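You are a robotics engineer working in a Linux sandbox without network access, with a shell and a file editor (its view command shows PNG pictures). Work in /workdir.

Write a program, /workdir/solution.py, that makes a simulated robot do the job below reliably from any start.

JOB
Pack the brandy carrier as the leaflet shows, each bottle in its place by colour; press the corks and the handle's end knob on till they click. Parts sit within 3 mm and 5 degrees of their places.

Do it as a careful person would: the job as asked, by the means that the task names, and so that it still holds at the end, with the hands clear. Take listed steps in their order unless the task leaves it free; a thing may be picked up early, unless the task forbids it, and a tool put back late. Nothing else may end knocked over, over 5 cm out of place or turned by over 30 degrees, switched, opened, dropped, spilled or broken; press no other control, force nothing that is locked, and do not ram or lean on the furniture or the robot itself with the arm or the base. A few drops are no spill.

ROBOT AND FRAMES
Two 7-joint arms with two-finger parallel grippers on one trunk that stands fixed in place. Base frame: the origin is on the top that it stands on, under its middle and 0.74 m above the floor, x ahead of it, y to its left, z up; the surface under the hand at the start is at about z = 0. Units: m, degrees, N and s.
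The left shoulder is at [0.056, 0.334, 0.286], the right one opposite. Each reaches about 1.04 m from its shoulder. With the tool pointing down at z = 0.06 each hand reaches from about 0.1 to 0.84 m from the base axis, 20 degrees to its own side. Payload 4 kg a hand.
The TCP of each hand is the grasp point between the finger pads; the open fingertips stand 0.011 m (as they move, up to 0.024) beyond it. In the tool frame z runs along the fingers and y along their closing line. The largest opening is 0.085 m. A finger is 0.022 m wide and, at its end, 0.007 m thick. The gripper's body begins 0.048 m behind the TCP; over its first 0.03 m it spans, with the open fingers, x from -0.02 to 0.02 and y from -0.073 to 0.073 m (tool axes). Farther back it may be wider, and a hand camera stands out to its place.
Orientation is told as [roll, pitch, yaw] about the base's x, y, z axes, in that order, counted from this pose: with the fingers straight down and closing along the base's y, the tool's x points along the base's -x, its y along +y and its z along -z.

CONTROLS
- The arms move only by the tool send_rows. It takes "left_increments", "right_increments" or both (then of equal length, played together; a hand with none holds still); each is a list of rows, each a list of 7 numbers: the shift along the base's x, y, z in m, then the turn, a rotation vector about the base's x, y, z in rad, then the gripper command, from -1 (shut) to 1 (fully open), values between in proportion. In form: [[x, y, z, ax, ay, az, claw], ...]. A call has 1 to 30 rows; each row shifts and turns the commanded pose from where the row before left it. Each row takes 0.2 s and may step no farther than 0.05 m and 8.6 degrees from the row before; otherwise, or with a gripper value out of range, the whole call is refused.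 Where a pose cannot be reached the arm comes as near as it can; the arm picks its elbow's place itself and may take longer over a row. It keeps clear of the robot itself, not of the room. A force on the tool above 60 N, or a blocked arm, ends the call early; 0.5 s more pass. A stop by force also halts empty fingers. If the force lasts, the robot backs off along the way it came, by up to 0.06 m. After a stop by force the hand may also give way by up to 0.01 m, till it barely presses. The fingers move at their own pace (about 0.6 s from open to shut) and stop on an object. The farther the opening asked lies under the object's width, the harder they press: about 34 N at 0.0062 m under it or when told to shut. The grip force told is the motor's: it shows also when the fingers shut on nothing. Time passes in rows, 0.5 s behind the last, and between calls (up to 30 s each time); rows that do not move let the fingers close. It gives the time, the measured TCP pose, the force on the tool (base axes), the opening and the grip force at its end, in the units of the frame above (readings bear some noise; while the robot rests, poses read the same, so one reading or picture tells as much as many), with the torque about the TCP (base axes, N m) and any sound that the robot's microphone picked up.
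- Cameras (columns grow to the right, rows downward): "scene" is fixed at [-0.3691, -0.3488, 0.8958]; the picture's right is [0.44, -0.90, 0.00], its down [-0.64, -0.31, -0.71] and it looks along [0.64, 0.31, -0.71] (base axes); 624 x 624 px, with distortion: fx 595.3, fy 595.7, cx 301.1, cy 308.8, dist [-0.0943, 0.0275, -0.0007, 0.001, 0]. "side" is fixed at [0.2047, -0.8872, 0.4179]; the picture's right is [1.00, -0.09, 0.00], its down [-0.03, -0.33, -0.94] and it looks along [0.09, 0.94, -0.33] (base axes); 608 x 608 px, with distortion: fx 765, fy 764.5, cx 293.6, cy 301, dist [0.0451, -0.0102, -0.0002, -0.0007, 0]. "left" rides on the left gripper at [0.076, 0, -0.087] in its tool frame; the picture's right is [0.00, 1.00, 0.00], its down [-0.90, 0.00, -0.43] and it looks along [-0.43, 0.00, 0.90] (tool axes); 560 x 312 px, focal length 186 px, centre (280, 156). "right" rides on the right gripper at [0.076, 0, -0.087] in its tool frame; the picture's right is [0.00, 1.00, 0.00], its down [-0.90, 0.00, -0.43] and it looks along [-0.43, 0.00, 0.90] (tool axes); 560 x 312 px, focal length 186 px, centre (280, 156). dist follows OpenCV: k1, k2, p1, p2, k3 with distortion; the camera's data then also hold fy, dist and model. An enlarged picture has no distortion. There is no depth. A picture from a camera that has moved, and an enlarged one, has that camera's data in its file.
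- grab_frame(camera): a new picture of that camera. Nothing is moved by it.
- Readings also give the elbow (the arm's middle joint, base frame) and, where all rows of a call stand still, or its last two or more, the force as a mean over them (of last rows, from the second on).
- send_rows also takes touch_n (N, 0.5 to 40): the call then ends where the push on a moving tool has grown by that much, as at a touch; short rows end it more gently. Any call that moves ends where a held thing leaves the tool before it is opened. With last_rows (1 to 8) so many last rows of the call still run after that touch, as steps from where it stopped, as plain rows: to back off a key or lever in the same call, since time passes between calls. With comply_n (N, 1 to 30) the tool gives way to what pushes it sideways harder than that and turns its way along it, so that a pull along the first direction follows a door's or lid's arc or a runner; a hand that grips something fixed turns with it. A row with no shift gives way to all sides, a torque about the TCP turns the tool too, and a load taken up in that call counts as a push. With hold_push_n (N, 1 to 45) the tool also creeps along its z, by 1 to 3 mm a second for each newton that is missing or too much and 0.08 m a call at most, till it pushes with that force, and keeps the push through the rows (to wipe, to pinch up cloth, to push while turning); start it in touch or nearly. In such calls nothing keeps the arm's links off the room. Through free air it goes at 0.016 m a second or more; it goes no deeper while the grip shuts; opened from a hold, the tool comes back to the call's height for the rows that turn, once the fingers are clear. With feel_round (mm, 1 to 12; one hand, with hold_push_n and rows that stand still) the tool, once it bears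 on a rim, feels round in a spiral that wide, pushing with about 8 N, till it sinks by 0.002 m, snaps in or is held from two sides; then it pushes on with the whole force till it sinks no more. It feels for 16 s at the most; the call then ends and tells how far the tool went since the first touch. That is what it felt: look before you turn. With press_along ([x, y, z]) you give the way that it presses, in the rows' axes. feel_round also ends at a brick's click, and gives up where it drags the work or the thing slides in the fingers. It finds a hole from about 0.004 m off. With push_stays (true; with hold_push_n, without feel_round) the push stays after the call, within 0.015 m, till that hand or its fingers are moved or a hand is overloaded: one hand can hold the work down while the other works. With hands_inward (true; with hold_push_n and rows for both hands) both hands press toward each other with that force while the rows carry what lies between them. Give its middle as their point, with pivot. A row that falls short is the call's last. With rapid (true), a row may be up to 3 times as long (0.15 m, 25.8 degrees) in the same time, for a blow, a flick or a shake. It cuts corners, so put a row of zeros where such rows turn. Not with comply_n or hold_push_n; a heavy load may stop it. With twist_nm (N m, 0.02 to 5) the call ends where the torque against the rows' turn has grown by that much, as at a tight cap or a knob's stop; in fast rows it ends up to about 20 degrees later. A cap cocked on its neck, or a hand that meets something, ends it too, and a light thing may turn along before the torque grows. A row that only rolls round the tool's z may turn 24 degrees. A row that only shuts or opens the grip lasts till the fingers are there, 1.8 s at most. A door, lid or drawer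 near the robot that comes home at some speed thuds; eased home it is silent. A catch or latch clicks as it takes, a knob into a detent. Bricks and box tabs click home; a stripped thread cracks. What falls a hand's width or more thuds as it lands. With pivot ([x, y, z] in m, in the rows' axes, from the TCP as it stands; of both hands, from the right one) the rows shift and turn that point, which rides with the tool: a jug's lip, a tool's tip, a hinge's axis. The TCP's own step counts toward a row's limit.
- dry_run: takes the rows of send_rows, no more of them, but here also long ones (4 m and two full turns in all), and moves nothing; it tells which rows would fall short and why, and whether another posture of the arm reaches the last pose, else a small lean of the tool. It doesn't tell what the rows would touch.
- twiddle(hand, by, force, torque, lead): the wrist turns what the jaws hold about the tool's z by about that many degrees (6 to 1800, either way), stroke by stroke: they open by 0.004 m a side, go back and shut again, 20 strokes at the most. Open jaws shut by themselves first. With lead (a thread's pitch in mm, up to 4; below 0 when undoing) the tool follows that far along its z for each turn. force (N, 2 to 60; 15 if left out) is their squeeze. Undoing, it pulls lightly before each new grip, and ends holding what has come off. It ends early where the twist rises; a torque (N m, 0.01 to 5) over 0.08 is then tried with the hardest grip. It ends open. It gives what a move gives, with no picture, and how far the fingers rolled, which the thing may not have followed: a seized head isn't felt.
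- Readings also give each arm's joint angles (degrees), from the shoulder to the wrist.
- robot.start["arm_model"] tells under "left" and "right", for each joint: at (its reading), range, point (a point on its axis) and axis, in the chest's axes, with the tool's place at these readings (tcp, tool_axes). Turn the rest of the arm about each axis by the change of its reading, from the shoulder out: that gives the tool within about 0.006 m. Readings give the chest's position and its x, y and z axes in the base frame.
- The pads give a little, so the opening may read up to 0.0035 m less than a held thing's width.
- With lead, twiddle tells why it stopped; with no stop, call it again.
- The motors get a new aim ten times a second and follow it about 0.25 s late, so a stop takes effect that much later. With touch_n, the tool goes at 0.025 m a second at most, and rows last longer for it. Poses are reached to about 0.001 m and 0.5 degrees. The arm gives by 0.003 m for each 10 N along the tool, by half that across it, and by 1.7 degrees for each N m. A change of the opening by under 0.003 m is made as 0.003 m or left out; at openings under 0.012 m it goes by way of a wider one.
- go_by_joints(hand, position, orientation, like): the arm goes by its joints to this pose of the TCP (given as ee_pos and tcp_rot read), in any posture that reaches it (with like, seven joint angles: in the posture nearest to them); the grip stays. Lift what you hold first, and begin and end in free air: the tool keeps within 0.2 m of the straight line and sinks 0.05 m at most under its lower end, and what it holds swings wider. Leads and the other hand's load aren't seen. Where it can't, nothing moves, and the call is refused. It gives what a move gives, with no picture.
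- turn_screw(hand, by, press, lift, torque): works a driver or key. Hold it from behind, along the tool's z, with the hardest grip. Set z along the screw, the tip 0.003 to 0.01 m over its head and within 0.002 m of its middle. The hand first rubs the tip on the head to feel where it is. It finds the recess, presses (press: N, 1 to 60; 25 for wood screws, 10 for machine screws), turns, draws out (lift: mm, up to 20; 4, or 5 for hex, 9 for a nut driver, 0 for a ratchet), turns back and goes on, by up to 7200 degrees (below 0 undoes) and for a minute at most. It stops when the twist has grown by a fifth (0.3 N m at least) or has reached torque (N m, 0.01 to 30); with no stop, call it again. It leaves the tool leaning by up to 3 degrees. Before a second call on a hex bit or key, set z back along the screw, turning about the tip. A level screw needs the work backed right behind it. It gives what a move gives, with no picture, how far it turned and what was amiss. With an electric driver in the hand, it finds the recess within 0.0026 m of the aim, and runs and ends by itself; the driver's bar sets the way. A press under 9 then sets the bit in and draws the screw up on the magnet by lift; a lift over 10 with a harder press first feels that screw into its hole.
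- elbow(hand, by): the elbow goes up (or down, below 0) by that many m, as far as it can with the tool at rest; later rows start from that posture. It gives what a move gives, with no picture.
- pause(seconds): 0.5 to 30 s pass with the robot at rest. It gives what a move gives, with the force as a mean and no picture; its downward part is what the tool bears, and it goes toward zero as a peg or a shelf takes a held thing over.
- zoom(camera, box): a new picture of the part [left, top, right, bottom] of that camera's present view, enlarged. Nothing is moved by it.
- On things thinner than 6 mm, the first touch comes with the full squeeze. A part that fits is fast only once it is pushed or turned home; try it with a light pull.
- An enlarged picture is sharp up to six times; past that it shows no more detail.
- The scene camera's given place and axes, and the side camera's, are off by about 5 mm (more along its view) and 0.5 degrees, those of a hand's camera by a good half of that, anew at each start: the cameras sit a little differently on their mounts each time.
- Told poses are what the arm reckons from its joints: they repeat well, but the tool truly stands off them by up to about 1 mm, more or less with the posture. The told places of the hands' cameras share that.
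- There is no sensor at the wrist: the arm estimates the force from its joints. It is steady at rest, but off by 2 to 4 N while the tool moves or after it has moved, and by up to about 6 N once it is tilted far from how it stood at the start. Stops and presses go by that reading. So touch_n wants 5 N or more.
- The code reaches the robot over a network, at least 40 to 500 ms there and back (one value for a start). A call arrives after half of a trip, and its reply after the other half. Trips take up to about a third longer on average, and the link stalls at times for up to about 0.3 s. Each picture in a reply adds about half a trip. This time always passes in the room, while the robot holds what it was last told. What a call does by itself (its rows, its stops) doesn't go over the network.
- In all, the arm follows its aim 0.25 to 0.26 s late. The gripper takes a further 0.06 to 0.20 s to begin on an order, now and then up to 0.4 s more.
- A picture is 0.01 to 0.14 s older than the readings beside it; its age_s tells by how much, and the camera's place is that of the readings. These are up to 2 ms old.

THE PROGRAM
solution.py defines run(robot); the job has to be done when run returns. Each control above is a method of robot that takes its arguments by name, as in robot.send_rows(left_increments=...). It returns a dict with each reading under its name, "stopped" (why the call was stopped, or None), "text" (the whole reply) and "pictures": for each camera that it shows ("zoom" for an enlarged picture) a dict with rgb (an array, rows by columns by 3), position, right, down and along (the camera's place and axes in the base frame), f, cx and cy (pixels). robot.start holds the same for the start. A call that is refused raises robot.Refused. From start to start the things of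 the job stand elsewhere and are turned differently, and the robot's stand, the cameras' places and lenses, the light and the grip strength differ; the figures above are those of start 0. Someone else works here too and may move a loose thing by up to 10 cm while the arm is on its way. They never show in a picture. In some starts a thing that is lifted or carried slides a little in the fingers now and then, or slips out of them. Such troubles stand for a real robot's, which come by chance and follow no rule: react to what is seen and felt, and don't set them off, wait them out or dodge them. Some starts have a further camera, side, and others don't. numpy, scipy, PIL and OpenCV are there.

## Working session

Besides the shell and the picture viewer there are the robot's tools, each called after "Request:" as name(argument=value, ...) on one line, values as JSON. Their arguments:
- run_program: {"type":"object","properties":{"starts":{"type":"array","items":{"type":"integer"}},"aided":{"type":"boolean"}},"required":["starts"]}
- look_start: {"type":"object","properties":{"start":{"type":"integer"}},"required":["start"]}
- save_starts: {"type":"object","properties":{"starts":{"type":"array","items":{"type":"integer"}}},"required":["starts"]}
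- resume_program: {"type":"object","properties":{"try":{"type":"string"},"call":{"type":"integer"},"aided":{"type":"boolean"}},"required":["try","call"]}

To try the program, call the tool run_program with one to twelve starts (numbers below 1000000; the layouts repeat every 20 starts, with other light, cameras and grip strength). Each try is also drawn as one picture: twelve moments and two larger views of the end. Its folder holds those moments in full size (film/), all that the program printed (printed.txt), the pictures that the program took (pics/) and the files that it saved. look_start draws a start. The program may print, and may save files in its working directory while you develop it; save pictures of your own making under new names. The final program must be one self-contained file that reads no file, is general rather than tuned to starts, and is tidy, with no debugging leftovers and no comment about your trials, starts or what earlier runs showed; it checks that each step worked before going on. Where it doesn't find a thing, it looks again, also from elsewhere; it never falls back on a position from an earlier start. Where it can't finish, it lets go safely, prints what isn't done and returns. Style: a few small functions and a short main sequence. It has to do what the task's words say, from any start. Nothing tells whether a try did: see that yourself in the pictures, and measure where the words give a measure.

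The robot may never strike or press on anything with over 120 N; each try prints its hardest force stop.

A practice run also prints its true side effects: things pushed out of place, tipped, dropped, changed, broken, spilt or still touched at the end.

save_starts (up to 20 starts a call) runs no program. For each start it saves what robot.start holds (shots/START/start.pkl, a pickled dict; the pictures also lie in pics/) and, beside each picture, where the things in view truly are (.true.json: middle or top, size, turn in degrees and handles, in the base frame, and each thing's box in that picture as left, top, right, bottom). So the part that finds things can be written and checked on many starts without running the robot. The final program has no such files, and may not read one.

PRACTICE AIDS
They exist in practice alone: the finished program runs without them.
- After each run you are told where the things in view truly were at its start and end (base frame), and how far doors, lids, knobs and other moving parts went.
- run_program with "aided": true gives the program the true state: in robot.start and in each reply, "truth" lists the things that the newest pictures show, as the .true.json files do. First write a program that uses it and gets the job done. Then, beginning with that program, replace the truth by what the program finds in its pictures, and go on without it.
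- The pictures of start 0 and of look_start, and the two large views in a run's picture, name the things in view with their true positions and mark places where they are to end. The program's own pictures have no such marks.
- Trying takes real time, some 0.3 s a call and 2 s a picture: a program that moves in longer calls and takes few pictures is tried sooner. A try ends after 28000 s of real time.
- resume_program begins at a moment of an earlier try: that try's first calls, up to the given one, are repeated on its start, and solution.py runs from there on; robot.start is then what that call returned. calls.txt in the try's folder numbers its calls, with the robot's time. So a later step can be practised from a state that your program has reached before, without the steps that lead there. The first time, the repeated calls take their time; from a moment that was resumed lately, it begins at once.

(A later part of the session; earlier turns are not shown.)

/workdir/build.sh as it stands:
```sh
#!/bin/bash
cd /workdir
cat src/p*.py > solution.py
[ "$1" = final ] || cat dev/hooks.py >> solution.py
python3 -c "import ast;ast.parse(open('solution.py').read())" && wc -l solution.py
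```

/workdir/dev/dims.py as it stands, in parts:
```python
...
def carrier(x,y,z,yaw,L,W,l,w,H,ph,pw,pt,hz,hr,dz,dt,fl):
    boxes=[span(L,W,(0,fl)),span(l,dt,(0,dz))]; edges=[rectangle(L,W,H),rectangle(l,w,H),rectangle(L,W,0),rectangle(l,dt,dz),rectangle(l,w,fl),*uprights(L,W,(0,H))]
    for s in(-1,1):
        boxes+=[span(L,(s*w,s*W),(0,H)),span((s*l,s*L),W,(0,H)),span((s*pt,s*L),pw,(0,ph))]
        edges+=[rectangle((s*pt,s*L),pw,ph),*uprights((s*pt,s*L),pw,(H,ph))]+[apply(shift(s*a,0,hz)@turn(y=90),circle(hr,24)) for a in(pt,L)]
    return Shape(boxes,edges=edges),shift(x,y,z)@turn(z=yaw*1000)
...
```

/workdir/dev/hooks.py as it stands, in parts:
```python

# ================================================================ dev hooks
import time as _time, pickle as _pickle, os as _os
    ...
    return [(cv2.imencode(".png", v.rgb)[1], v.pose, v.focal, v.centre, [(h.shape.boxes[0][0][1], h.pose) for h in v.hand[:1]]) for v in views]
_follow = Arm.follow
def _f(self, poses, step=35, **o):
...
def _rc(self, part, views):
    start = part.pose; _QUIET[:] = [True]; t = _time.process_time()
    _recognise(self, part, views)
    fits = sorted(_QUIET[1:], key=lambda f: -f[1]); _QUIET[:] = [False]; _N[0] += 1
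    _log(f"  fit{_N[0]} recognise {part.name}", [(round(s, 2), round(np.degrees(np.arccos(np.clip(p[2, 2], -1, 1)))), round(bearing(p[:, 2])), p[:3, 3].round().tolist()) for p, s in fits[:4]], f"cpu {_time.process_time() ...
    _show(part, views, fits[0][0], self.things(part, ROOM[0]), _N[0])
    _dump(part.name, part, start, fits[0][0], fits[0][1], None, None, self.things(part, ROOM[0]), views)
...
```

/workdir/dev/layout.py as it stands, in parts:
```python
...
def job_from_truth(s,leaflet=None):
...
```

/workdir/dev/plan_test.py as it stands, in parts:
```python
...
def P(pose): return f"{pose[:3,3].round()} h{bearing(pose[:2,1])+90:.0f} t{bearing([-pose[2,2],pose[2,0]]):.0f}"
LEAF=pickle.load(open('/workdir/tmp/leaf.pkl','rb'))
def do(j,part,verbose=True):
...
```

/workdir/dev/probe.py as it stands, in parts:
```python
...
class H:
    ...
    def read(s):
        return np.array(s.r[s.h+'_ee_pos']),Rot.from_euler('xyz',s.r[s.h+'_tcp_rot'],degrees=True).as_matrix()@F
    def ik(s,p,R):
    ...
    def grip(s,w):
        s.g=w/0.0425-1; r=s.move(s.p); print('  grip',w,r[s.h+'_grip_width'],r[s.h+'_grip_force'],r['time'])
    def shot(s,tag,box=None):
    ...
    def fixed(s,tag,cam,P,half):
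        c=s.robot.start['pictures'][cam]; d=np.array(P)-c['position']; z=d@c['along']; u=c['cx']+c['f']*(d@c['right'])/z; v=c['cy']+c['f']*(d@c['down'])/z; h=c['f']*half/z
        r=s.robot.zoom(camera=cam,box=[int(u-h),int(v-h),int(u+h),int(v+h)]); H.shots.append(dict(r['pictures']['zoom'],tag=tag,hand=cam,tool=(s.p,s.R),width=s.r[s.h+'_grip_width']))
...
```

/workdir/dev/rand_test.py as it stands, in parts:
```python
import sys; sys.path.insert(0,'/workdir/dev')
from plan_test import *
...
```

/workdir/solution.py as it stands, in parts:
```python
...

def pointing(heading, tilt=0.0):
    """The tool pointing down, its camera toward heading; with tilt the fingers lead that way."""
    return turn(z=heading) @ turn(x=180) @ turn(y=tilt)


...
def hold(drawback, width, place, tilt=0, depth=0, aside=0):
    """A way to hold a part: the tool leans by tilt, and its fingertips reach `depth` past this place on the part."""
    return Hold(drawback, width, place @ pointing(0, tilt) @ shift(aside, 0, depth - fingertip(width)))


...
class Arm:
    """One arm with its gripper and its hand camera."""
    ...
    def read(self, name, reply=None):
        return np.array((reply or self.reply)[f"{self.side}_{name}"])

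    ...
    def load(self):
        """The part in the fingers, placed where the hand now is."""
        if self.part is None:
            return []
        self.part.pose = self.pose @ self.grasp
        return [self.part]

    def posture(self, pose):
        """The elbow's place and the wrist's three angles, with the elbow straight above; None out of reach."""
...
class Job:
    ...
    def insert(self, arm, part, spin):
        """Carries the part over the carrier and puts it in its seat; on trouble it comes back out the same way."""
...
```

Request:
run_program(starts=[55,56,45,39,38,49,21,30,23,24,27,28])

```text
start 55: the program crashed; ended at 107 s after 35 calls; force stops 0; side effects: none; picture: runs/013_start55/film.png
truly, at the start (base frame, m): bottle carrier middle [0.255, 0.047, 0.085], turned 153.0 degrees; divider card middle [0.37, -0.125, 0.029], turned 0.0 degrees; divider card middle [0.37, -0.175, 0.029], turned 0.0 degrees; plum brandy bottle middle [0.395, 0.419, 0.059], turned -117.0 degrees; quince brandy bottle middle [0.275, 0.379, 0.059], turned 155.0 degrees; sage brandy bottle middle [0.123, 0.176, 0.059], turned -64.0 degrees; cherry liqueur bottle middle [0.385, 0.345, 0.059], turned -88.0 degrees; walnut liqueur bottle middle [0.418, 0.207, 0.059], turned -32.0 degrees; fig brandy bottle middle [0.185, 0.336, 0.059], turned 149.0 degrees; handle rod middle [0.451, -0.25, 0.026], turned 0.0 degrees; cork middle [0.372, -0.26, 0.013], turned 7.0 degrees; cork middle [0.186, -0.236, 0.01], turned -33.0 degrees; cork middle [0.542, -0.2, 0.013], turned 97.0 degrees; cork middle [0.406, -0.005, 0.013], turned 60.0 degrees; cork middle [0.303, 0.211, 0.013], turned -28.0 degrees; cork middle [0.599, -0.127, 0.013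], turned -29.0 degrees
truly, at the end (base frame, m): bottle carrier middle [0.255, 0.047, 0.085], turned 153.0 degrees; divider card middle [0.37, -0.125, 0.029], turned 0.0 degrees; divider card middle [0.37, -0.175, 0.029], turned 0.0 degrees; plum brandy bottle middle [0.395, 0.419, 0.059], turned -117.0 degrees; quince brandy bottle middle [0.275, 0.379, 0.059], turned 155.0 degrees; sage brandy bottle middle [0.123, 0.176, 0.059], turned -64.0 degrees; cherry liqueur bottle middle [0.385, 0.345, 0.059], turned -88.0 degrees; walnut liqueur bottle middle [0.418, 0.207, 0.059], turned -32.0 degrees; fig brandy bottle middle [0.185, 0.336, 0.059], turned 149.0 degrees; handle rod middle [0.451, -0.25, 0.026], turned 0.0 degrees; cork middle [0.372, -0.26, 0.013], turned 7.0 degrees; cork middle [0.186, -0.236, 0.01], turned -33.0 degrees; cork middle [0.542, -0.2, 0.013], turned 97.0 degrees; cork middle [0.406, -0.005, 0.013], turned 60.0 degrees; cork middle [0.303, 0.211, 0.013], turned -28.0 degrees; cork middle [0.599, -0.127, 0.013], turned -29.0 degrees
Traceback (most recent call last):
  File "solution.py", line 1241, in run
    job.persist(step, carrier)
    ~~~~~~~~~~~^^^^^^^^^^^^^^^
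  File "solution.py", line 1230, in persist
    return step(part)
  File "solution.py", line 1321, in g
    try: r = f(self, *a, **k)
             ~^^^^^^^^^^^^^^^
  File "solution.py", line 1093, in set_up_carrier
    move = Planner(self.scene, self.arms, carrier).move_to(working_spot(self.scene, self.arms))
  File "solution.py", line 1319, in g
    _N[1] += 1; sc = self.scene
                     ^^^^^^^^^^
AttributeError: 'Planner' object has no attribute 'scene'

start 56: the program crashed; ended at 108 s after 37 calls; force stops 0; side effects: none; picture: runs/013_start56/film.png
truly, at the start (base frame, m): bottle carrier middle [0.376, -0.024, 0.085], turned -117.0 degrees; divider card middle [0.42, -0.175, 0.029], turned 0.0 degrees; divider card middle [0.42, -0.225, 0.029], turned 0.0 degrees; plum brandy bottle middle [0.471, 0.383, 0.059], turned 34.0 degrees; quince brandy bottle middle [0.343, 0.396, 0.059], turned -13.0 degrees; sage brandy bottle middle [0.381, 0.115, 0.059], turned 59.0 degrees; cherry liqueur bottle middle [0.418, 0.277, 0.059], turned -60.0 degrees; walnut liqueur bottle middle [0.471, 0.207, 0.059], turned -79.0 degrees; fig brandy bottle middle [0.316, 0.234, 0.059], turned 15.0 degrees; handle rod middle [0.501, -0.3, 0.026], turned 0.0 degrees; cork middle [0.23, -0.334, 0.013], turned -1.0 degrees; cork middle [0.173, -0.032, 0.013], turned 159.0 degrees; cork middle [0.2, 0.023, 0.013], turned 120.0 degrees; cork middle [0.172, -0.158, 0.013], turned 129.0 degrees; cork middle [0.368, -0.264, 0.01], turned 4.0 degrees; cork middle [0.641, -0.156, 0.013], turned -45.0 degrees
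truly, at the end (base frame, m): bottle carrier middle [0.376, -0.024, 0.085], turned -117.0 degrees; divider card middle [0.42, -0.175, 0.029], turned 0.0 degrees; divider card middle [0.42, -0.225, 0.029], turned 0.0 degrees; plum brandy bottle middle [0.471, 0.383, 0.059], turned 34.0 degrees; quince brandy bottle middle [0.343, 0.396, 0.059], turned -13.0 degrees; sage brandy bottle middle [0.381, 0.115, 0.059], turned 59.0 degrees; cherry liqueur bottle middle [0.418, 0.277, 0.059], turned -60.0 degrees; walnut liqueur bottle middle [0.471, 0.207, 0.059], turned -79.0 degrees; fig brandy bottle middle [0.316, 0.234, 0.059], turned 15.0 degrees; handle rod middle [0.501, -0.3, 0.026], turned 0.0 degrees; cork middle [0.23, -0.334, 0.013], turned -1.0 degrees; cork middle [0.173, -0.032, 0.013], turned 159.0 degrees; cork middle [0.2, 0.023, 0.013], turned 120.0 degrees; cork middle [0.172, -0.158, 0.013], turned 129.0 degrees; cork middle [0.368, -0.264, 0.01], turned 4.0 degrees; cork middle [0.641, -0.156, 0.013], turned -45.0 degrees
Traceback (most recent call last):
  File "solution.py", line 1241, in run
    job.persist(step, carrier)
    ~~~~~~~~~~~^^^^^^^^^^^^^^^
  File "solution.py", line 1230, in persist
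    return step(part)
  File "solution.py", line 1321, in g
    try: r = f(self, *a, **k)
             ~^^^^^^^^^^^^^^^
  File "solution.py", line 1093, in set_up_carrier
    move = Planner(self.scene, self.arms, carrier).move_to(working_spot(self.scene, self.arms))
  File "solution.py", line 1319, in g
    _N[1] += 1; sc = self.scene
                     ^^^^^^^^^^
AttributeError: 'Planner' object has no attribute 'scene'

start 45: the program crashed; ended at 111 s after 38 calls; force stops 0; side effects: none; picture: runs/013_start45/film.png
truly, at the start (base frame, m): bottle carrier middle [0.212, 0.055, 0.085], turned 78.0 degrees; divider card middle [0.37, -0.175, 0.029], turned 0.0 degrees; divider card middle [0.37, -0.225, 0.029], turned 0.0 degrees; plum brandy bottle middle [0.351, 0.329, 0.059], turned 10.0 degrees; quince brandy bottle middle [0.24, 0.388, 0.059], turned -64.0 degrees; sage brandy bottle middle [0.096, 0.07, 0.059], turned 3.0 degrees; cherry liqueur bottle middle [0.392, 0.215, 0.059], turned -3.0 degrees; walnut liqueur bottle middle [0.425, 0.151, 0.059], turned 114.0 degrees; fig brandy bottle middle [0.255, 0.216, 0.059], turned -129.0 degrees; handle rod middle [0.451, -0.3, 0.026], turned 0.0 degrees; cork middle [0.329, -0.313, 0.013], turned 126.0 degrees; cork middle [0.336, 0.07, 0.013], turned -23.0 degrees; cork middle [0.078, -0.148, 0.013], turned 88.0 degrees; cork middle [0.419, 0.049, 0.013], turned 103.0 degrees; cork middle [0.08, -0.035, 0.013], turned 105.0 degrees; cork middle [0.345, -0.034, 0.013], turned 122.0 degrees
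truly, at the end (base frame, m): bottle carrier middle [0.212, 0.055, 0.085], turned 78.0 degrees; divider card middle [0.37, -0.175, 0.029], turned 0.0 degrees; divider card middle [0.37, -0.225, 0.029], turned 0.0 degrees; plum brandy bottle middle [0.351, 0.329, 0.059], turned 10.0 degrees; quince brandy bottle middle [0.24, 0.388, 0.059], turned -64.0 degrees; sage brandy bottle middle [0.096, 0.07, 0.059], turned 3.0 degrees; cherry liqueur bottle middle [0.392, 0.215, 0.059], turned -3.0 degrees; walnut liqueur bottle middle [0.425, 0.151, 0.059], turned 114.0 degrees; fig brandy bottle middle [0.255, 0.216, 0.059], turned -129.0 degrees; handle rod middle [0.451, -0.3, 0.026], turned 0.0 degrees; cork middle [0.329, -0.313, 0.013], turned 126.0 degrees; cork middle [0.336, 0.07, 0.013], turned -23.0 degrees; cork middle [0.078, -0.148, 0.013], turned 88.0 degrees; cork middle [0.419, 0.049, 0.013], turned 103.0 degrees; cork middle [0.08, -0.035, 0.013], turned 105.0 degrees; cork middle [0.345, -0.034, 0.013], turned 122.0 degrees
Traceback (most recent call last):
  File "solution.py", line 1241, in run
    job.persist(step, carrier)
    ~~~~~~~~~~~^^^^^^^^^^^^^^^
  File "solution.py", line 1230, in persist
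    return step(part)
  File "solution.py", line 1321, in g
    try: r = f(self, *a, **k)
             ~^^^^^^^^^^^^^^^
  File "solution.py", line 1093, in set_up_carrier
    move = Planner(self.scene, self.arms, carrier).move_to(working_spot(self.scene, self.arms))
  File "solution.py", line 1319, in g
    _N[1] += 1; sc = self.scene
                     ^^^^^^^^^^
AttributeError: 'Planner' object has no attribute 'scene'

start 39: the program crashed; ended at 106 s after 35 calls; force stops 0; side effects: none; picture: runs/013_start39/film.png
truly, at the start (base frame, m): bottle carrier middle [0.402, 0.104, 0.085], turned -74.0 degrees; divider card middle [0.42, -0.125, 0.029], turned 0.0 degrees; divider card middle [0.42, -0.175, 0.029], turned 0.0 degrees; plum brandy bottle middle [0.427, 0.429, 0.059], turned -6.0 degrees; quince brandy bottle middle [0.083, 0.238, 0.059], turned 57.0 degrees; sage brandy bottle middle [0.239, 0.204, 0.059], turned -132.0 degrees; cherry liqueur bottle middle [0.347, 0.353, 0.059], turned -46.0 degrees; walnut liqueur bottle middle [0.415, 0.254, 0.059], turned -93.0 degrees; fig brandy bottle middle [0.233, 0.275, 0.059], turned -80.0 degrees; handle rod middle [0.501, -0.25, 0.026], turned 0.0 degrees; cork middle [0.235, -0.288, 0.013], turned 55.0 degrees; cork middle [0.252, 0.045, 0.013], turned -139.0 degrees; cork middle [0.163, 0.117, 0.013], turned -4.0 degrees; cork middle [0.411, -0.049, 0.013], turned -146.0 degrees; cork middle [0.265, -0.024, 0.013], turned -107.0 degrees; cork middle [0.603, -0.074, 0.013], turned -62.0 degrees
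truly, at the end (base frame, m): bottle carrier middle [0.402, 0.104, 0.085], turned -74.0 degrees; divider card middle [0.42, -0.125, 0.029], turned 0.0 degrees; divider card middle [0.42, -0.175, 0.029], turned 0.0 degrees; plum brandy bottle middle [0.427, 0.429, 0.059], turned -6.0 degrees; quince brandy bottle middle [0.083, 0.238, 0.059], turned 57.0 degrees; sage brandy bottle middle [0.239, 0.204, 0.059], turned -132.0 degrees; cherry liqueur bottle middle [0.347, 0.353, 0.059], turned -46.0 degrees; walnut liqueur bottle middle [0.415, 0.254, 0.059], turned -93.0 degrees; fig brandy bottle middle [0.233, 0.275, 0.059], turned -80.0 degrees; handle rod middle [0.501, -0.25, 0.026], turned 0.0 degrees; cork middle [0.235, -0.288, 0.013], turned 55.0 degrees; cork middle [0.252, 0.045, 0.013], turned -139.0 degrees; cork middle [0.163, 0.117, 0.013], turned -4.0 degrees; cork middle [0.411, -0.049, 0.013], turned -146.0 degrees; cork middle [0.265, -0.024, 0.013], turned -107.0 degrees; cork middle [0.603, -0.074, 0.013], turned -62.0 degrees
Traceback (most recent call last):
  File "solution.py", line 1241, in run
    job.persist(step, carrier)
    ~~~~~~~~~~~^^^^^^^^^^^^^^^
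  File "solution.py", line 1230, in persist
    return step(part)
  File "solution.py", line 1321, in g
    try: r = f(self, *a, **k)
             ~^^^^^^^^^^^^^^^
  File "solution.py", line 1093, in set_up_carrier
    move = Planner(self.scene, self.arms, carrier).move_to(working_spot(self.scene, self.arms))
  File "solution.py", line 1319, in g
    _N[1] += 1; sc = self.scene
                     ^^^^^^^^^^
AttributeError: 'Planner' object has no attribute 'scene'

start 38: the program crashed; ended at 100 s after 34 calls; force stops 0; side effects: none; picture: runs/013_start38/film.png
truly, at the start (base frame, m): bottle carrier middle [0.367, -0.09, 0.085], turned 4.0 degrees; divider card middle [0.42, -0.225, 0.029], turned 0.0 degrees; divider card middle [0.42, -0.275, 0.029], turned 0.0 degrees; plum brandy bottle middle [0.471, 0.297, 0.059], turned -128.0 degrees; quince brandy bottle middle [0.368, 0.284, 0.059], turned 65.0 degrees; sage brandy bottle middle [0.161, 0.003, 0.059], turned 156.0 degrees; cherry liqueur bottle middle [0.292, 0.102, 0.059], turned 112.0 degrees; walnut liqueur bottle middle [0.355, 0.019, 0.059], turned 12.0 degrees; fig brandy bottle middle [0.251, 0.217, 0.059], turned -75.0 degrees; handle rod middle [0.501, -0.35, 0.026], turned 0.0 degrees; cork middle [0.28, -0.373, 0.013], turned 134.0 degrees; cork middle [0.376, 0.082, 0.013], turned 97.0 degrees; cork middle [0.169, -0.208, 0.013], turned -135.0 degrees; cork middle [0.594, -0.126, 0.013], turned -92.0 degrees; cork middle [0.118, -0.231, 0.013], turned -90.0 degrees; cork middle [0.259, -0.037, 0.013], turned 176.0 degrees
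truly, at the end (base frame, m): bottle carrier middle [0.367, -0.09, 0.085], turned 4.0 degrees; divider card middle [0.42, -0.225, 0.029], turned 0.0 degrees; divider card middle [0.42, -0.275, 0.029], turned 0.0 degrees; plum brandy bottle middle [0.471, 0.297, 0.059], turned -128.0 degrees; quince brandy bottle middle [0.368, 0.284, 0.059], turned 65.0 degrees; sage brandy bottle middle [0.161, 0.003, 0.059], turned 156.0 degrees; cherry liqueur bottle middle [0.292, 0.102, 0.059], turned 112.0 degrees; walnut liqueur bottle middle [0.355, 0.019, 0.059], turned 12.0 degrees; fig brandy bottle middle [0.251, 0.217, 0.059], turned -75.0 degrees; handle rod middle [0.501, -0.35, 0.026], turned 0.0 degrees; cork middle [0.28, -0.373, 0.013], turned 134.0 degrees; cork middle [0.376, 0.082, 0.013], turned 97.0 degrees; cork middle [0.169, -0.208, 0.013], turned -135.0 degrees; cork middle [0.594, -0.126, 0.013], turned -92.0 degrees; cork middle [0.118, -0.231, 0.013], turned -90.0 degrees; cork middle [0.259, -0.037, 0.013], turned 176.0 degrees
Traceback (most recent call last):
  File "solution.py", line 1241, in run
    job.persist(step, carrier)
    ~~~~~~~~~~~^^^^^^^^^^^^^^^
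  File "solution.py", line 1230, in persist
    return step(part)
  File "solution.py", line 1321, in g
    try: r = f(self, *a, **k)
             ~^^^^^^^^^^^^^^^
  File "solution.py", line 1093, in set_up_carrier
    move = Planner(self.scene, self.arms, carrier).move_to(working_spot(self.scene, self.arms))
  File "solution.py", line 1319, in g
    _N[1] += 1; sc = self.scene
                     ^^^^^^^^^^
AttributeError: 'Planner' object has no attribute 'scene'

start 49: the program crashed; ended at 106 s after 37 calls; force stops 0; side effects: none; picture: runs/013_start49/film.png
truly, at the start (base frame, m): bottle carrier middle [0.363, -0.068, 0.085], turned -145.0 degrees; divider card middle [0.42, -0.275, 0.029], turned 0.0 degrees; divider card middle [0.42, -0.325, 0.029], turned 0.0 degrees; plum brandy bottle middle [0.416, 0.283, 0.059], turned -47.0 degrees; quince brandy bottle middle [0.138, 0.22, 0.059], turned 121.0 degrees; sage brandy bottle middle [0.297, 0.11, 0.059], turned -9.0 degrees; cherry liqueur bottle middle [0.467, 0.136, 0.059], turned 9.0 degrees; walnut liqueur bottle middle [0.426, 0.061, 0.059], turned -88.0 degrees; fig brandy bottle middle [0.124, 0.004, 0.059], turned 126.0 degrees; handle rod middle [0.501, -0.4, 0.026], turned 0.0 degrees; cork middle [0.566, -0.254, 0.013], turned -138.0 degrees; cork middle [0.213, -0.104, 0.013], turned -14.0 degrees; cork middle [0.558, -0.327, 0.013], turned 96.0 degrees; cork middle [0.283, -0.203, 0.013], turned 96.0 degrees; cork middle [0.563, -0.044, 0.013], turned -13.0 degrees; cork middle [0.197, -0.316, 0.013], turned 159.0 degrees
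truly, at the end (base frame, m): bottle carrier middle [0.363, -0.068, 0.085], turned -145.0 degrees; divider card middle [0.42, -0.275, 0.029], turned 0.0 degrees; divider card middle [0.42, -0.325, 0.029], turned 0.0 degrees; plum brandy bottle middle [0.416, 0.283, 0.059], turned -47.0 degrees; quince brandy bottle middle [0.138, 0.22, 0.059], turned 121.0 degrees; sage brandy bottle middle [0.297, 0.11, 0.059], turned -9.0 degrees; cherry liqueur bottle middle [0.467, 0.136, 0.059], turned 9.0 degrees; walnut liqueur bottle middle [0.426, 0.061, 0.059], turned -88.0 degrees; fig brandy bottle middle [0.124, 0.004, 0.059], turned 126.0 degrees; handle rod middle [0.501, -0.4, 0.026], turned 0.0 degrees; cork middle [0.566, -0.254, 0.013], turned -138.0 degrees; cork middle [0.213, -0.104, 0.013], turned -14.0 degrees; cork middle [0.558, -0.327, 0.013], turned 96.0 degrees; cork middle [0.283, -0.203, 0.013], turned 96.0 degrees; cork middle [0.563, -0.044, 0.013], turned -13.0 degrees; cork middle [0.197, -0.316, 0.013], turned 159.0 degrees
Traceback (most recent call last):
  File "solution.py", line 1241, in run
    job.persist(step, carrier)
    ~~~~~~~~~~~^^^^^^^^^^^^^^^
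  File "solution.py", line 1230, in persist
    return step(part)
  File "solution.py", line 1321, in g
    try: r = f(self, *a, **k)
             ~^^^^^^^^^^^^^^^
  File "solution.py", line 1093, in set_up_carrier
    move = Planner(self.scene, self.arms, carrier).move_to(working_spot(self.scene, self.arms))
  File "solution.py", line 1319, in g
    _N[1] += 1; sc = self.scene
                     ^^^^^^^^^^
AttributeError: 'Planner' object has no attribute 'scene'

start 21: the program crashed; ended at 125 s after 38 calls; force stops 0; side effects: none; picture: runs/013_start21/film.png
truly, at the start (base frame, m): bottle carrier middle [0.262, 0.061, 0.085], turned 1.0 degrees; divider card middle [0.42, -0.125, 0.029], turned 0.0 degrees; divider card middle [0.42, -0.175, 0.029], turned 0.0 degrees; plum brandy bottle middle [0.497, 0.393, 0.059], turned -100.0 degrees; quince brandy bottle middle [0.34, 0.437, 0.059], turned 61.0 degrees; sage brandy bottle middle [0.3, 0.277, 0.059], turned 66.0 degrees; cherry liqueur bottle middle [0.446, 0.201, 0.059], turned -24.0 degrees; walnut liqueur bottle middle [0.439, 0.121, 0.059], turned 165.0 degrees; fig brandy bottle middle [0.386, 0.289, 0.059], turned 158.0 degrees; handle rod middle [0.501, -0.25, 0.026], turned 0.0 degrees; cork middle [0.415, 0.064, 0.013], turned -16.0 degrees; cork middle [0.286, 0.185, 0.013], turned -36.0 degrees; cork middle [0.381, -0.269, 0.013], turned -155.0 degrees; cork middle [0.368, -0.022, 0.013], turned 112.0 degrees; cork middle [0.091, -0.117, 0.013], turned -156.0 degrees; cork middle [0.327, -0.38, 0.013], turned -126.0 degrees
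truly, at the end (base frame, m): bottle carrier middle [0.262, 0.061, 0.085], turned 1.0 degrees; divider card middle [0.42, -0.125, 0.029], turned 0.0 degrees; divider card middle [0.42, -0.175, 0.029], turned 0.0 degrees; plum brandy bottle middle [0.497, 0.393, 0.059], turned -100.0 degrees; quince brandy bottle middle [0.34, 0.437, 0.059], turned 61.0 degrees; sage brandy bottle middle [0.3, 0.277, 0.059], turned 66.0 degrees; cherry liqueur bottle middle [0.446, 0.201, 0.059], turned -24.0 degrees; walnut liqueur bottle middle [0.439, 0.121, 0.059], turned 165.0 degrees; fig brandy bottle middle [0.386, 0.289, 0.059], turned 158.0 degrees; handle rod middle [0.501, -0.25, 0.026], turned 0.0 degrees; cork middle [0.415, 0.064, 0.013], turned -16.0 degrees; cork middle [0.286, 0.185, 0.013], turned -36.0 degrees; cork middle [0.381, -0.269, 0.013], turned -155.0 degrees; cork middle [0.368, -0.022, 0.013], turned 112.0 degrees; cork middle [0.091, -0.117, 0.013], turned -156.0 degrees; cork middle [0.327, -0.38, 0.013], turned -126.0 degrees
Traceback (most recent call last):
  File "solution.py", line 1241, in run
    job.persist(step, carrier)
    ~~~~~~~~~~~^^^^^^^^^^^^^^^
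  File "solution.py", line 1230, in persist
    return step(part)
  File "solution.py", line 1321, in g
    try: r = f(self, *a, **k)
             ~^^^^^^^^^^^^^^^
  File "solution.py", line 1093, in set_up_carrier
    move = Planner(self.scene, self.arms, carrier).move_to(working_spot(self.scene, self.arms))
  File "solution.py", line 1319, in g
    _N[1] += 1; sc = self.scene
                     ^^^^^^^^^^
AttributeError: 'Planner' object has no attribute 'scene'

start 30: the program crashed; ended at 109 s after 37 calls; force stops 0; side effects: none; picture: runs/013_start30/film.png
truly, at the start (base frame, m): bottle carrier middle [0.18, -0.006, 0.085], turned 96.0 degrees; divider card middle [0.42, -0.225, 0.029], turned 0.0 degrees; divider card middle [0.42, -0.275, 0.029], turned 0.0 degrees; plum brandy bottle middle [0.49, 0.143, 0.059], turned 35.0 degrees; quince brandy bottle middle [0.373, 0.378, 0.059], turned 29.0 degrees; sage brandy bottle middle [0.384, 0.018, 0.059], turned 104.0 degrees; cherry liqueur bottle middle [0.379, 0.259, 0.059], turned -65.0 degrees; walnut liqueur bottle middle [0.33, 0.133, 0.059], turned 82.0 degrees; fig brandy bottle middle [0.228, 0.181, 0.059], turned -24.0 degrees; handle rod middle [0.501, -0.35, 0.026], turned 0.0 degrees; cork middle [0.623, -0.184, 0.013], turned -124.0 degrees; cork middle [0.085, -0.116, 0.013], turned 85.0 degrees; cork middle [0.287, -0.124, 0.013], turned -175.0 degrees; cork middle [0.558, -0.14, 0.013], turned 139.0 degrees; cork middle [0.3, -0.386, 0.013], turned -165.0 degrees; cork middle [0.147, -0.18, 0.013], turned -147.0 degrees
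truly, at the end (base frame, m): bottle carrier middle [0.18, -0.006, 0.085], turned 96.0 degrees; divider card middle [0.42, -0.225, 0.029], turned 0.0 degrees; divider card middle [0.42, -0.275, 0.029], turned 0.0 degrees; plum brandy bottle middle [0.49, 0.143, 0.059], turned 35.0 degrees; quince brandy bottle middle [0.373, 0.378, 0.059], turned 29.0 degrees; sage brandy bottle middle [0.384, 0.018, 0.059], turned 104.0 degrees; cherry liqueur bottle middle [0.379, 0.259, 0.059], turned -65.0 degrees; walnut liqueur bottle middle [0.33, 0.133, 0.059], turned 82.0 degrees; fig brandy bottle middle [0.228, 0.181, 0.059], turned -24.0 degrees; handle rod middle [0.501, -0.35, 0.026], turned 0.0 degrees; cork middle [0.623, -0.184, 0.013], turned -124.0 degrees; cork middle [0.085, -0.116, 0.013], turned 85.0 degrees; cork middle [0.287, -0.124, 0.013], turned -175.0 degrees; cork middle [0.558, -0.14, 0.013], turned 139.0 degrees; cork middle [0.3, -0.386, 0.013], turned -165.0 degrees; cork middle [0.147, -0.18, 0.013], turned -147.0 degrees
Traceback (most recent call last):
  File "solution.py", line 1241, in run
    job.persist(step, carrier)
    ~~~~~~~~~~~^^^^^^^^^^^^^^^
  File "solution.py", line 1230, in persist
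    return step(part)
  File "solution.py", line 1321, in g
    try: r = f(self, *a, **k)
             ~^^^^^^^^^^^^^^^
  File "solution.py", line 1093, in set_up_carrier
    move = Planner(self.scene, self.arms, carrier).move_to(working_spot(self.scene, self.arms))
  File "solution.py", line 1319, in g
    _N[1] += 1; sc = self.scene
                     ^^^^^^^^^^
AttributeError: 'Planner' object has no attribute 'scene'

start 23: the program crashed; ended at 111 s after 37 calls; force stops 0; side effects: none; picture: runs/013_start23/film.png
truly, at the start (base frame, m): bottle carrier middle [0.329, 0.155, 0.085], turned -155.0 degrees; divider card middle [0.42, -0.025, 0.029], turned 0.0 degrees; divider card middle [0.42, -0.075, 0.029], turned 0.0 degrees; plum brandy bottle middle [0.323, 0.603, 0.059], turned -24.0 degrees; quince brandy bottle middle [0.137, 0.416, 0.059], turned -145.0 degrees; sage brandy bottle middle [0.244, 0.335, 0.059], turned 12.0 degrees; cherry liqueur bottle middle [0.414, 0.466, 0.059], turned -15.0 degrees; walnut liqueur bottle middle [0.434, 0.272, 0.059], turned -11.0 degrees; fig brandy bottle middle [0.426, 0.372, 0.059], turned -36.0 degrees; handle rod middle [0.501, -0.15, 0.026], turned 0.0 degrees; cork middle [0.302, -0.216, 0.013], turned 44.0 degrees; cork middle [0.346, -0.143, 0.013], turned -164.0 degrees; cork middle [0.493, 0.094, 0.013], turned -153.0 degrees; cork middle [0.408, -0.211, 0.013], turned 120.0 degrees; cork middle [0.143, 0.04, 0.013], turned 135.0 degrees; cork middle [0.12, -0.151, 0.013], turned 126.0 degrees
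truly, at the end (base frame, m): bottle carrier middle [0.329, 0.155, 0.085], turned -155.0 degrees; divider card middle [0.42, -0.025, 0.029], turned 0.0 degrees; divider card middle [0.42, -0.075, 0.029], turned 0.0 degrees; plum brandy bottle middle [0.323, 0.603, 0.059], turned -24.0 degrees; quince brandy bottle middle [0.137, 0.416, 0.059], turned -145.0 degrees; sage brandy bottle middle [0.244, 0.335, 0.059], turned 12.0 degrees; cherry liqueur bottle middle [0.414, 0.466, 0.059], turned -15.0 degrees; walnut liqueur bottle middle [0.434, 0.272, 0.059], turned -11.0 degrees; fig brandy bottle middle [0.426, 0.372, 0.059], turned -36.0 degrees; handle rod middle [0.501, -0.15, 0.026], turned 0.0 degrees; cork middle [0.302, -0.216, 0.013], turned 44.0 degrees; cork middle [0.346, -0.143, 0.013], turned -164.0 degrees; cork middle [0.493, 0.094, 0.013], turned -153.0 degrees; cork middle [0.408, -0.211, 0.013], turned 120.0 degrees; cork middle [0.143, 0.04, 0.013], turned 135.0 degrees; cork middle [0.12, -0.151, 0.013], turned 126.0 degrees
Traceback (most recent call last):
  File "solution.py", line 1241, in run
    job.persist(step, carrier)
    ~~~~~~~~~~~^^^^^^^^^^^^^^^
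  File "solution.py", line 1230, in persist
    return step(part)
  File "solution.py", line 1321, in g
    try: r = f(self, *a, **k)
             ~^^^^^^^^^^^^^^^
  File "solution.py", line 1093, in set_up_carrier
    move = Planner(self.scene, self.arms, carrier).move_to(working_spot(self.scene, self.arms))
  File "solution.py", line 1319, in g
    _N[1] += 1; sc = self.scene
                     ^^^^^^^^^^
AttributeError: 'Planner' object has no attribute 'scene'

start 24: the program crashed; ended at 100 s after 35 calls; force stops 0; side effects: none; picture: runs/013_start24/film.png
truly, at the start (base frame, m): bottle carrier middle [0.287, 0.117, 0.085], turned 75.0 degrees; divider card middle [0.42, -0.075, 0.029], turned 0.0 degrees; divider card middle [0.42, -0.125, 0.029], turned 0.0 degrees; plum brandy bottle middle [0.455, 0.439, 0.059], turned -137.0 degrees; quince brandy bottle middle [0.208, 0.362, 0.059], turned -132.0 degrees; sage brandy bottle middle [0.217, 0.282, 0.059], turned -82.0 degrees; cherry liqueur bottle middle [0.505, 0.255, 0.059], turned -106.0 degrees; walnut liqueur bottle middle [0.525, 0.352, 0.059], turned -156.0 degrees; fig brandy bottle middle [0.304, 0.268, 0.059], turned -79.0 degrees; handle rod middle [0.501, -0.2, 0.026], turned 0.0 degrees; cork middle [0.163, -0.041, 0.013], turned -98.0 degrees; cork middle [0.252, -0.237, 0.013], turned 26.0 degrees; cork middle [0.162, -0.197, 0.013], turned 44.0 degrees; cork middle [0.383, -0.243, 0.013], turned 144.0 degrees; cork middle [0.435, 0.069, 0.013], turned -18.0 degrees; cork middle [0.345, -0.041, 0.013], turned -85.0 degrees
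truly, at the end (base frame, m): bottle carrier middle [0.287, 0.117, 0.085], turned 75.0 degrees; divider card middle [0.42, -0.075, 0.029], turned 0.0 degrees; divider card middle [0.42, -0.125, 0.029], turned 0.0 degrees; plum brandy bottle middle [0.455, 0.439, 0.059], turned -137.0 degrees; quince brandy bottle middle [0.208, 0.362, 0.059], turned -132.0 degrees; sage brandy bottle middle [0.217, 0.282, 0.059], turned -82.0 degrees; cherry liqueur bottle middle [0.505, 0.255, 0.059], turned -106.0 degrees; walnut liqueur bottle middle [0.525, 0.352, 0.059], turned -156.0 degrees; fig brandy bottle middle [0.304, 0.268, 0.059], turned -79.0 degrees; handle rod middle [0.501, -0.2, 0.026], turned 0.0 degrees; cork middle [0.163, -0.041, 0.013], turned -98.0 degrees; cork middle [0.252, -0.237, 0.013], turned 26.0 degrees; cork middle [0.162, -0.197, 0.013], turned 44.0 degrees; cork middle [0.383, -0.243, 0.013], turned 144.0 degrees; cork middle [0.435, 0.069, 0.013], turned -18.0 degrees; cork middle [0.345, -0.041, 0.013], turned -85.0 degrees
Traceback (most recent call last):
  File "solution.py", line 1241, in run
    job.persist(step, carrier)
    ~~~~~~~~~~~^^^^^^^^^^^^^^^
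  File "solution.py", line 1230, in persist
    return step(part)
  File "solution.py", line 1321, in g
    try: r = f(self, *a, **k)
             ~^^^^^^^^^^^^^^^
  File "solution.py", line 1093, in set_up_carrier
    move = Planner(self.scene, self.arms, carrier).move_to(working_spot(self.scene, self.arms))
  File "solution.py", line 1319, in g
    _N[1] += 1; sc = self.scene
                     ^^^^^^^^^^
AttributeError: 'Planner' object has no attribute 'scene'

start 27: the program crashed; ended at 112 s after 38 calls; force stops 0; side effects: none; picture: runs/013_start27/film.png
truly, at the start (base frame, m): bottle carrier middle [0.387, -0.005, 0.085], turned 85.0 degrees; divider card middle [0.42, -0.175, 0.029], turned 0.0 degrees; divider card middle [0.42, -0.225, 0.029], turned 0.0 degrees; plum brandy bottle middle [0.495, 0.333, 0.059], turned -107.0 degrees; quince brandy bottle middle [0.299, 0.37, 0.059], turned 107.0 degrees; sage brandy bottle middle [0.213, 0.028, 0.059], turned -16.0 degrees; cherry liqueur bottle middle [0.469, 0.258, 0.059], turned -106.0 degrees; walnut liqueur bottle middle [0.452, 0.119, 0.059], turned -137.0 degrees; fig brandy bottle middle [0.304, 0.134, 0.059], turned 84.0 degrees; handle rod middle [0.501, -0.3, 0.026], turned 0.0 degrees; cork middle [0.655, -0.116, 0.013], turned 143.0 degrees; cork middle [0.109, -0.146, 0.013], turned 140.0 degrees; cork middle [0.582, -0.181, 0.013], turned -112.0 degrees; cork middle [0.5, -0.075, 0.013], turned 115.0 degrees; cork middle [0.265, -0.065, 0.013], turned -53.0 degrees; cork middle [0.419, -0.361, 0.013], turned 45.0 degrees
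truly, at the end (base frame, m): bottle carrier middle [0.387, -0.005, 0.085], turned 85.0 degrees; divider card middle [0.42, -0.175, 0.029], turned 0.0 degrees; divider card middle [0.42, -0.225, 0.029], turned 0.0 degrees; plum brandy bottle middle [0.495, 0.333, 0.059], turned -107.0 degrees; quince brandy bottle middle [0.299, 0.37, 0.059], turned 107.0 degrees; sage brandy bottle middle [0.213, 0.028, 0.059], turned -16.0 degrees; cherry liqueur bottle middle [0.469, 0.258, 0.059], turned -106.0 degrees; walnut liqueur bottle middle [0.452, 0.119, 0.059], turned -137.0 degrees; fig brandy bottle middle [0.304, 0.134, 0.059], turned 84.0 degrees; handle rod middle [0.501, -0.3, 0.026], turned 0.0 degrees; cork middle [0.655, -0.116, 0.013], turned 143.0 degrees; cork middle [0.109, -0.146, 0.013], turned 140.0 degrees; cork middle [0.582, -0.181, 0.013], turned -112.0 degrees; cork middle [0.5, -0.075, 0.013], turned 115.0 degrees; cork middle [0.265, -0.065, 0.013], turned -53.0 degrees; cork middle [0.419, -0.361, 0.013], turned 45.0 degrees
Traceback (most recent call last):
  File "solution.py", line 1241, in run
    job.persist(step, carrier)
    ~~~~~~~~~~~^^^^^^^^^^^^^^^
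  File "solution.py", line 1230, in persist
    return step(part)
  File "solution.py", line 1321, in g
    try: r = f(self, *a, **k)
             ~^^^^^^^^^^^^^^^
  File "solution.py", line 1093, in set_up_carrier
    move = Planner(self.scene, self.arms, carrier).move_to(working_spot(self.scene, self.arms))
  File "solution.py", line 1319, in g
    _N[1] += 1; sc = self.scene
                     ^^^^^^^^^^
AttributeError: 'Planner' object has no attribute 'scene'

start 28: the program crashed; ended at 111 s after 37 calls; force stops 0; side effects: none; picture: runs/013_start28/film.png
truly, at the start (base frame, m): bottle carrier middle [0.278, -0.016, 0.085], turned 76.0 degrees; divider card middle [0.32, -0.175, 0.029], turned 0.0 degrees; divider card middle [0.32, -0.225, 0.029], turned 0.0 degrees; plum brandy bottle middle [0.356, 0.388, 0.059], turned -177.0 degrees; quince brandy bottle middle [0.234, 0.419, 0.059], turned 135.0 degrees; sage brandy bottle middle [0.292, 0.199, 0.059], turned -23.0 degrees; cherry liqueur bottle middle [0.318, 0.307, 0.059], turned -30.0 degrees; walnut liqueur bottle middle [0.386, 0.167, 0.059], turned 90.0 degrees; fig brandy bottle middle [0.159, 0.122, 0.059], turned 96.0 degrees; handle rod middle [0.401, -0.3, 0.026], turned 0.0 degrees; cork middle [0.009, -0.093, 0.013], turned 87.0 degrees; cork middle [0.197, -0.279, 0.013], turned -15.0 degrees; cork middle [0.122, -0.03, 0.013], turned 115.0 degrees; cork middle [0.498, -0.224, 0.013], turned 168.0 degrees; cork middle [0.181, -0.023, 0.013], turned 22.0 degrees; cork middle [0.374, -0.015, 0.013], turned -59.0 degrees
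truly, at the end (base frame, m): bottle carrier middle [0.278, -0.016, 0.085], turned 76.0 degrees; divider card middle [0.32, -0.175, 0.029], turned 0.0 degrees; divider card middle [0.32, -0.225, 0.029], turned 0.0 degrees; plum brandy bottle middle [0.356, 0.388, 0.059], turned -177.0 degrees; quince brandy bottle middle [0.234, 0.419, 0.059], turned 135.0 degrees; sage brandy bottle middle [0.292, 0.199, 0.059], turned -23.0 degrees; cherry liqueur bottle middle [0.318, 0.307, 0.059], turned -30.0 degrees; walnut liqueur bottle middle [0.386, 0.167, 0.059], turned 90.0 degrees; fig brandy bottle middle [0.159, 0.122, 0.059], turned 96.0 degrees; handle rod middle [0.401, -0.3, 0.026], turned 0.0 degrees; cork middle [0.009, -0.093, 0.013], turned 87.0 degrees; cork middle [0.197, -0.279, 0.013], turned -15.0 degrees; cork middle [0.122, -0.03, 0.013], turned 115.0 degrees; cork middle [0.498, -0.224, 0.013], turned 168.0 degrees; cork middle [0.181, -0.023, 0.013], turned 22.0 degrees; cork middle [0.374, -0.015, 0.013], turned -59.0 degrees
Traceback (most recent call last):
  File "solution.py", line 1241, in run
    job.persist(step, carrier)
    ~~~~~~~~~~~^^^^^^^^^^^^^^^
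  File "solution.py", line 1230, in persist
    return step(part)
  File "solution.py", line 1321, in g
    try: r = f(self, *a, **k)
             ~^^^^^^^^^^^^^^^
  File "solution.py", line 1093, in set_up_carrier
    move = Planner(self.scene, self.arms, carrier).move_to(working_spot(self.scene, self.arms))
  File "solution.py", line 1319, in g
    _N[1] += 1; sc = self.scene
                     ^^^^^^^^^^
AttributeError: 'Planner' object has no attribute 'scene'
```

```bash
cd /workdir; export OMP_NUM_THREADS=1 OPENBLAS_NUM_THREADS=1
python3 - <<'EOF'
s=open('dev/hooks.py').read()
s=s.replace("_N[1] += 1; sc = self.scene","_N[1] += 1; sc = _JOB[0].scene")
s=s.replace("_follow = Arm.follow","_JOB = []\n_ji = Job.__init__\ndef _jinit(self, robot):\n    _ji(self, robot); _JOB[:] = [self]\nJob.__init__ = _jinit\n_follow = Arm.follow")
s=s.replace("[(round(s, 2), round(np.degrees","[(round(float(s), 2), round(np.degrees")
open('dev/hooks.py','w').write(s)
EOF
cat > dev/smoke.py <<'EOF'
"""Runs the BUILT solution.py on a kinematic mock (vision stubbed) to catch code errors. smoke.py LAYOUT [drop-at-nth-grip ...]"""
import sys,os,pickle,time; sys.path.insert(0,'/workdir/dev')
import numpy as np, layout as L
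from scipy.spatial.transform import Rotation as Ro
os.makedirs('/workdir/tmp/smoke',exist_ok=True); os.chdir('/workdir/tmp/smoke'); os.system('rm -f *')
src=open('/workdir/solution.py').read(); head,_,hooks=src.partition('# ================================================================ dev hooks')
G={}; exec(compile(head,'solution','exec'),G)
s=int(sys.argv[1]); drops=set(map(int,sys.argv[2:])); true=L.job_from_truth(s,pickle.load(open('/workdir/tmp/leaf.pkl','rb'))[s]).scene
G['fit']=lambda thing,views,play,pivot=None,others=(),tolerance=.2:(thing.pose,.9)
def stock(self,views,but=None):
    if self.carrier.pose is None:
        self.fixed+=[G['Thing'](G['RACK'],true.fixed[4].pose),G['Thing'](G['LEAFLET'],true.fixed[5].pose)]; self.carrier.pose=true.carrier.pose
    for p,t in zip(self.parts,true.parts):
        if p.pose is None: p.pose=t.pose
G['Scene'].take_stock=stock; G['Scene'].face_logo=lambda self,view:True
J=[]; ji=G['Job'].__init__
def jinit(self,r): ji(self,r); J.append(self)
G['Job'].__init__=jinit
tk=G['Job'].take
def take(self,arm,part,hold):
    R.width=hold.width; R.n+=1
    try: tk(self,arm,part,hold)
    finally: R.width=0
    if R.n in drops: R.drop=True
G['Job'].take=take
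exec(compile('\n'*head.count('\n')+hooks,'solution','exec'),G)
class Robot:
    class Refused(Exception): pass
    width=0; n=0; drop=False; t=0; calls=0
    def __init__(s):
        s.P={h:G['shift'](400,y,350)@G['pointing'](0) for h,y in (('left',300),('right',-100))}; s.W=dict(left=85,right=85); s.C=dict(left=1,right=1); s.start=s.reply()
    def reply(s,text='ok',stopped=None):
        s.calls+=1; r=dict(time=s.t,text=text,stopped=stopped)
        for h,p in s.P.items():
            post=J[0].arms[h=='right'].posture(p) if J else None
            r.update({h+'_ee_pos':p[:3,3]/1000,h+'_tcp_rot':Ro.from_matrix((p@G['turn'](y=180))[:3,:3]).as_euler('xyz',degrees=True),h+'_grip_width':s.W[h]/1000,h+'_force':[0,0,0],h+'_grip_force':0,h+'_elbow':post[0]/1000 if post else [0,0,0]})
        return r
    def send_rows(s,left_increments=None,right_increments=None,touch_n=None):
        for h,rows in (('left',left_increments),('right',right_increments)):
            if rows is None: continue
            assert 1<=len(rows)<=30; s.t+=.2*len(rows)+.7
            for r in rows:
                assert np.linalg.norm(r[:3])<=.05 and np.linalg.norm(r[3:6])<=.15 and -1<=r[6]<=1,r
                p=s.P[h].copy(); p[:3,3]+=1000*np.array(r[:3]); p[:3,:3]=Ro.from_rotvec(r[3:6]).as_matrix()@p[:3,:3]; s.P[h]=p
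                if r[6]!=s.C[h]: s.C[h]=r[6]; s.W[h]=max((r[6]+1)*42.5,s.width if r[6]==-1 else 0)
                if s.drop: s.drop=False; s.W[h]=0; return s.reply(stopped='stopped in row 1 (x): the held thing left the tool')
        return s.reply('heard: snap' if touch_n and touch_n>20 else 'ok')
    def go_by_joints(s,hand,position,orientation,like):
        p=G['shift'](*1000*np.array(position)); p[:3,:3]=Ro.from_euler('xyz',orientation,degrees=True).as_matrix(); s.P[hand]=p@G['turn'](y=180); return s.reply()
    def elbow(s,hand,by): return s.reply()
    def pic(s,h):
        c=s.P[h]@G['CAMERA']; return dict(rgb=np.zeros((312,560,3),np.uint8),position=c[:3,3]/1000,right=c[:3,0],down=c[:3,1],along=c[:3,2],f=186.2,cx=280,cy=156)
    def grab_frame(s,camera): return dict(pictures={camera:s.pic(camera)})
    def zoom(s,camera,box):
        assert 0<=box[0]<box[2]<=560 and 0<=box[1]<box[3]<=312,box
        return dict(pictures=dict(zoom=s.pic(camera)))
R=Robot(); t=time.time(); G['run'](R); print('smoke done: sim',round(R.t),'calls',R.calls,'real',round(time.time()-t))
EOF
./build.sh; python3 dev/smoke.py 19 3 10; cat tmp/plan_all.txt | grep -v total | tr '\n' ' '; cat tmp/rand_a.txt | tr '\n' ' '
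```

```text
1341 solution.py
Trouble: the right hand stopped on its way: stopped in row 1 (x): the held thing left the tool
Trouble: the right hand stopped on its way: stopped in row 1 (x): the held thing left the tool
smoke done: sim 992 calls 386 real 147
rand 0 rand 1 rand 2 rand 3 rand 4 rand 5   FAIL there is no room to move the red bottle's cork rand 6 rand 7 rand 8 rand 9 rand 10 rand 11 rand 12 rand 13 rand 14 rand 15 
```

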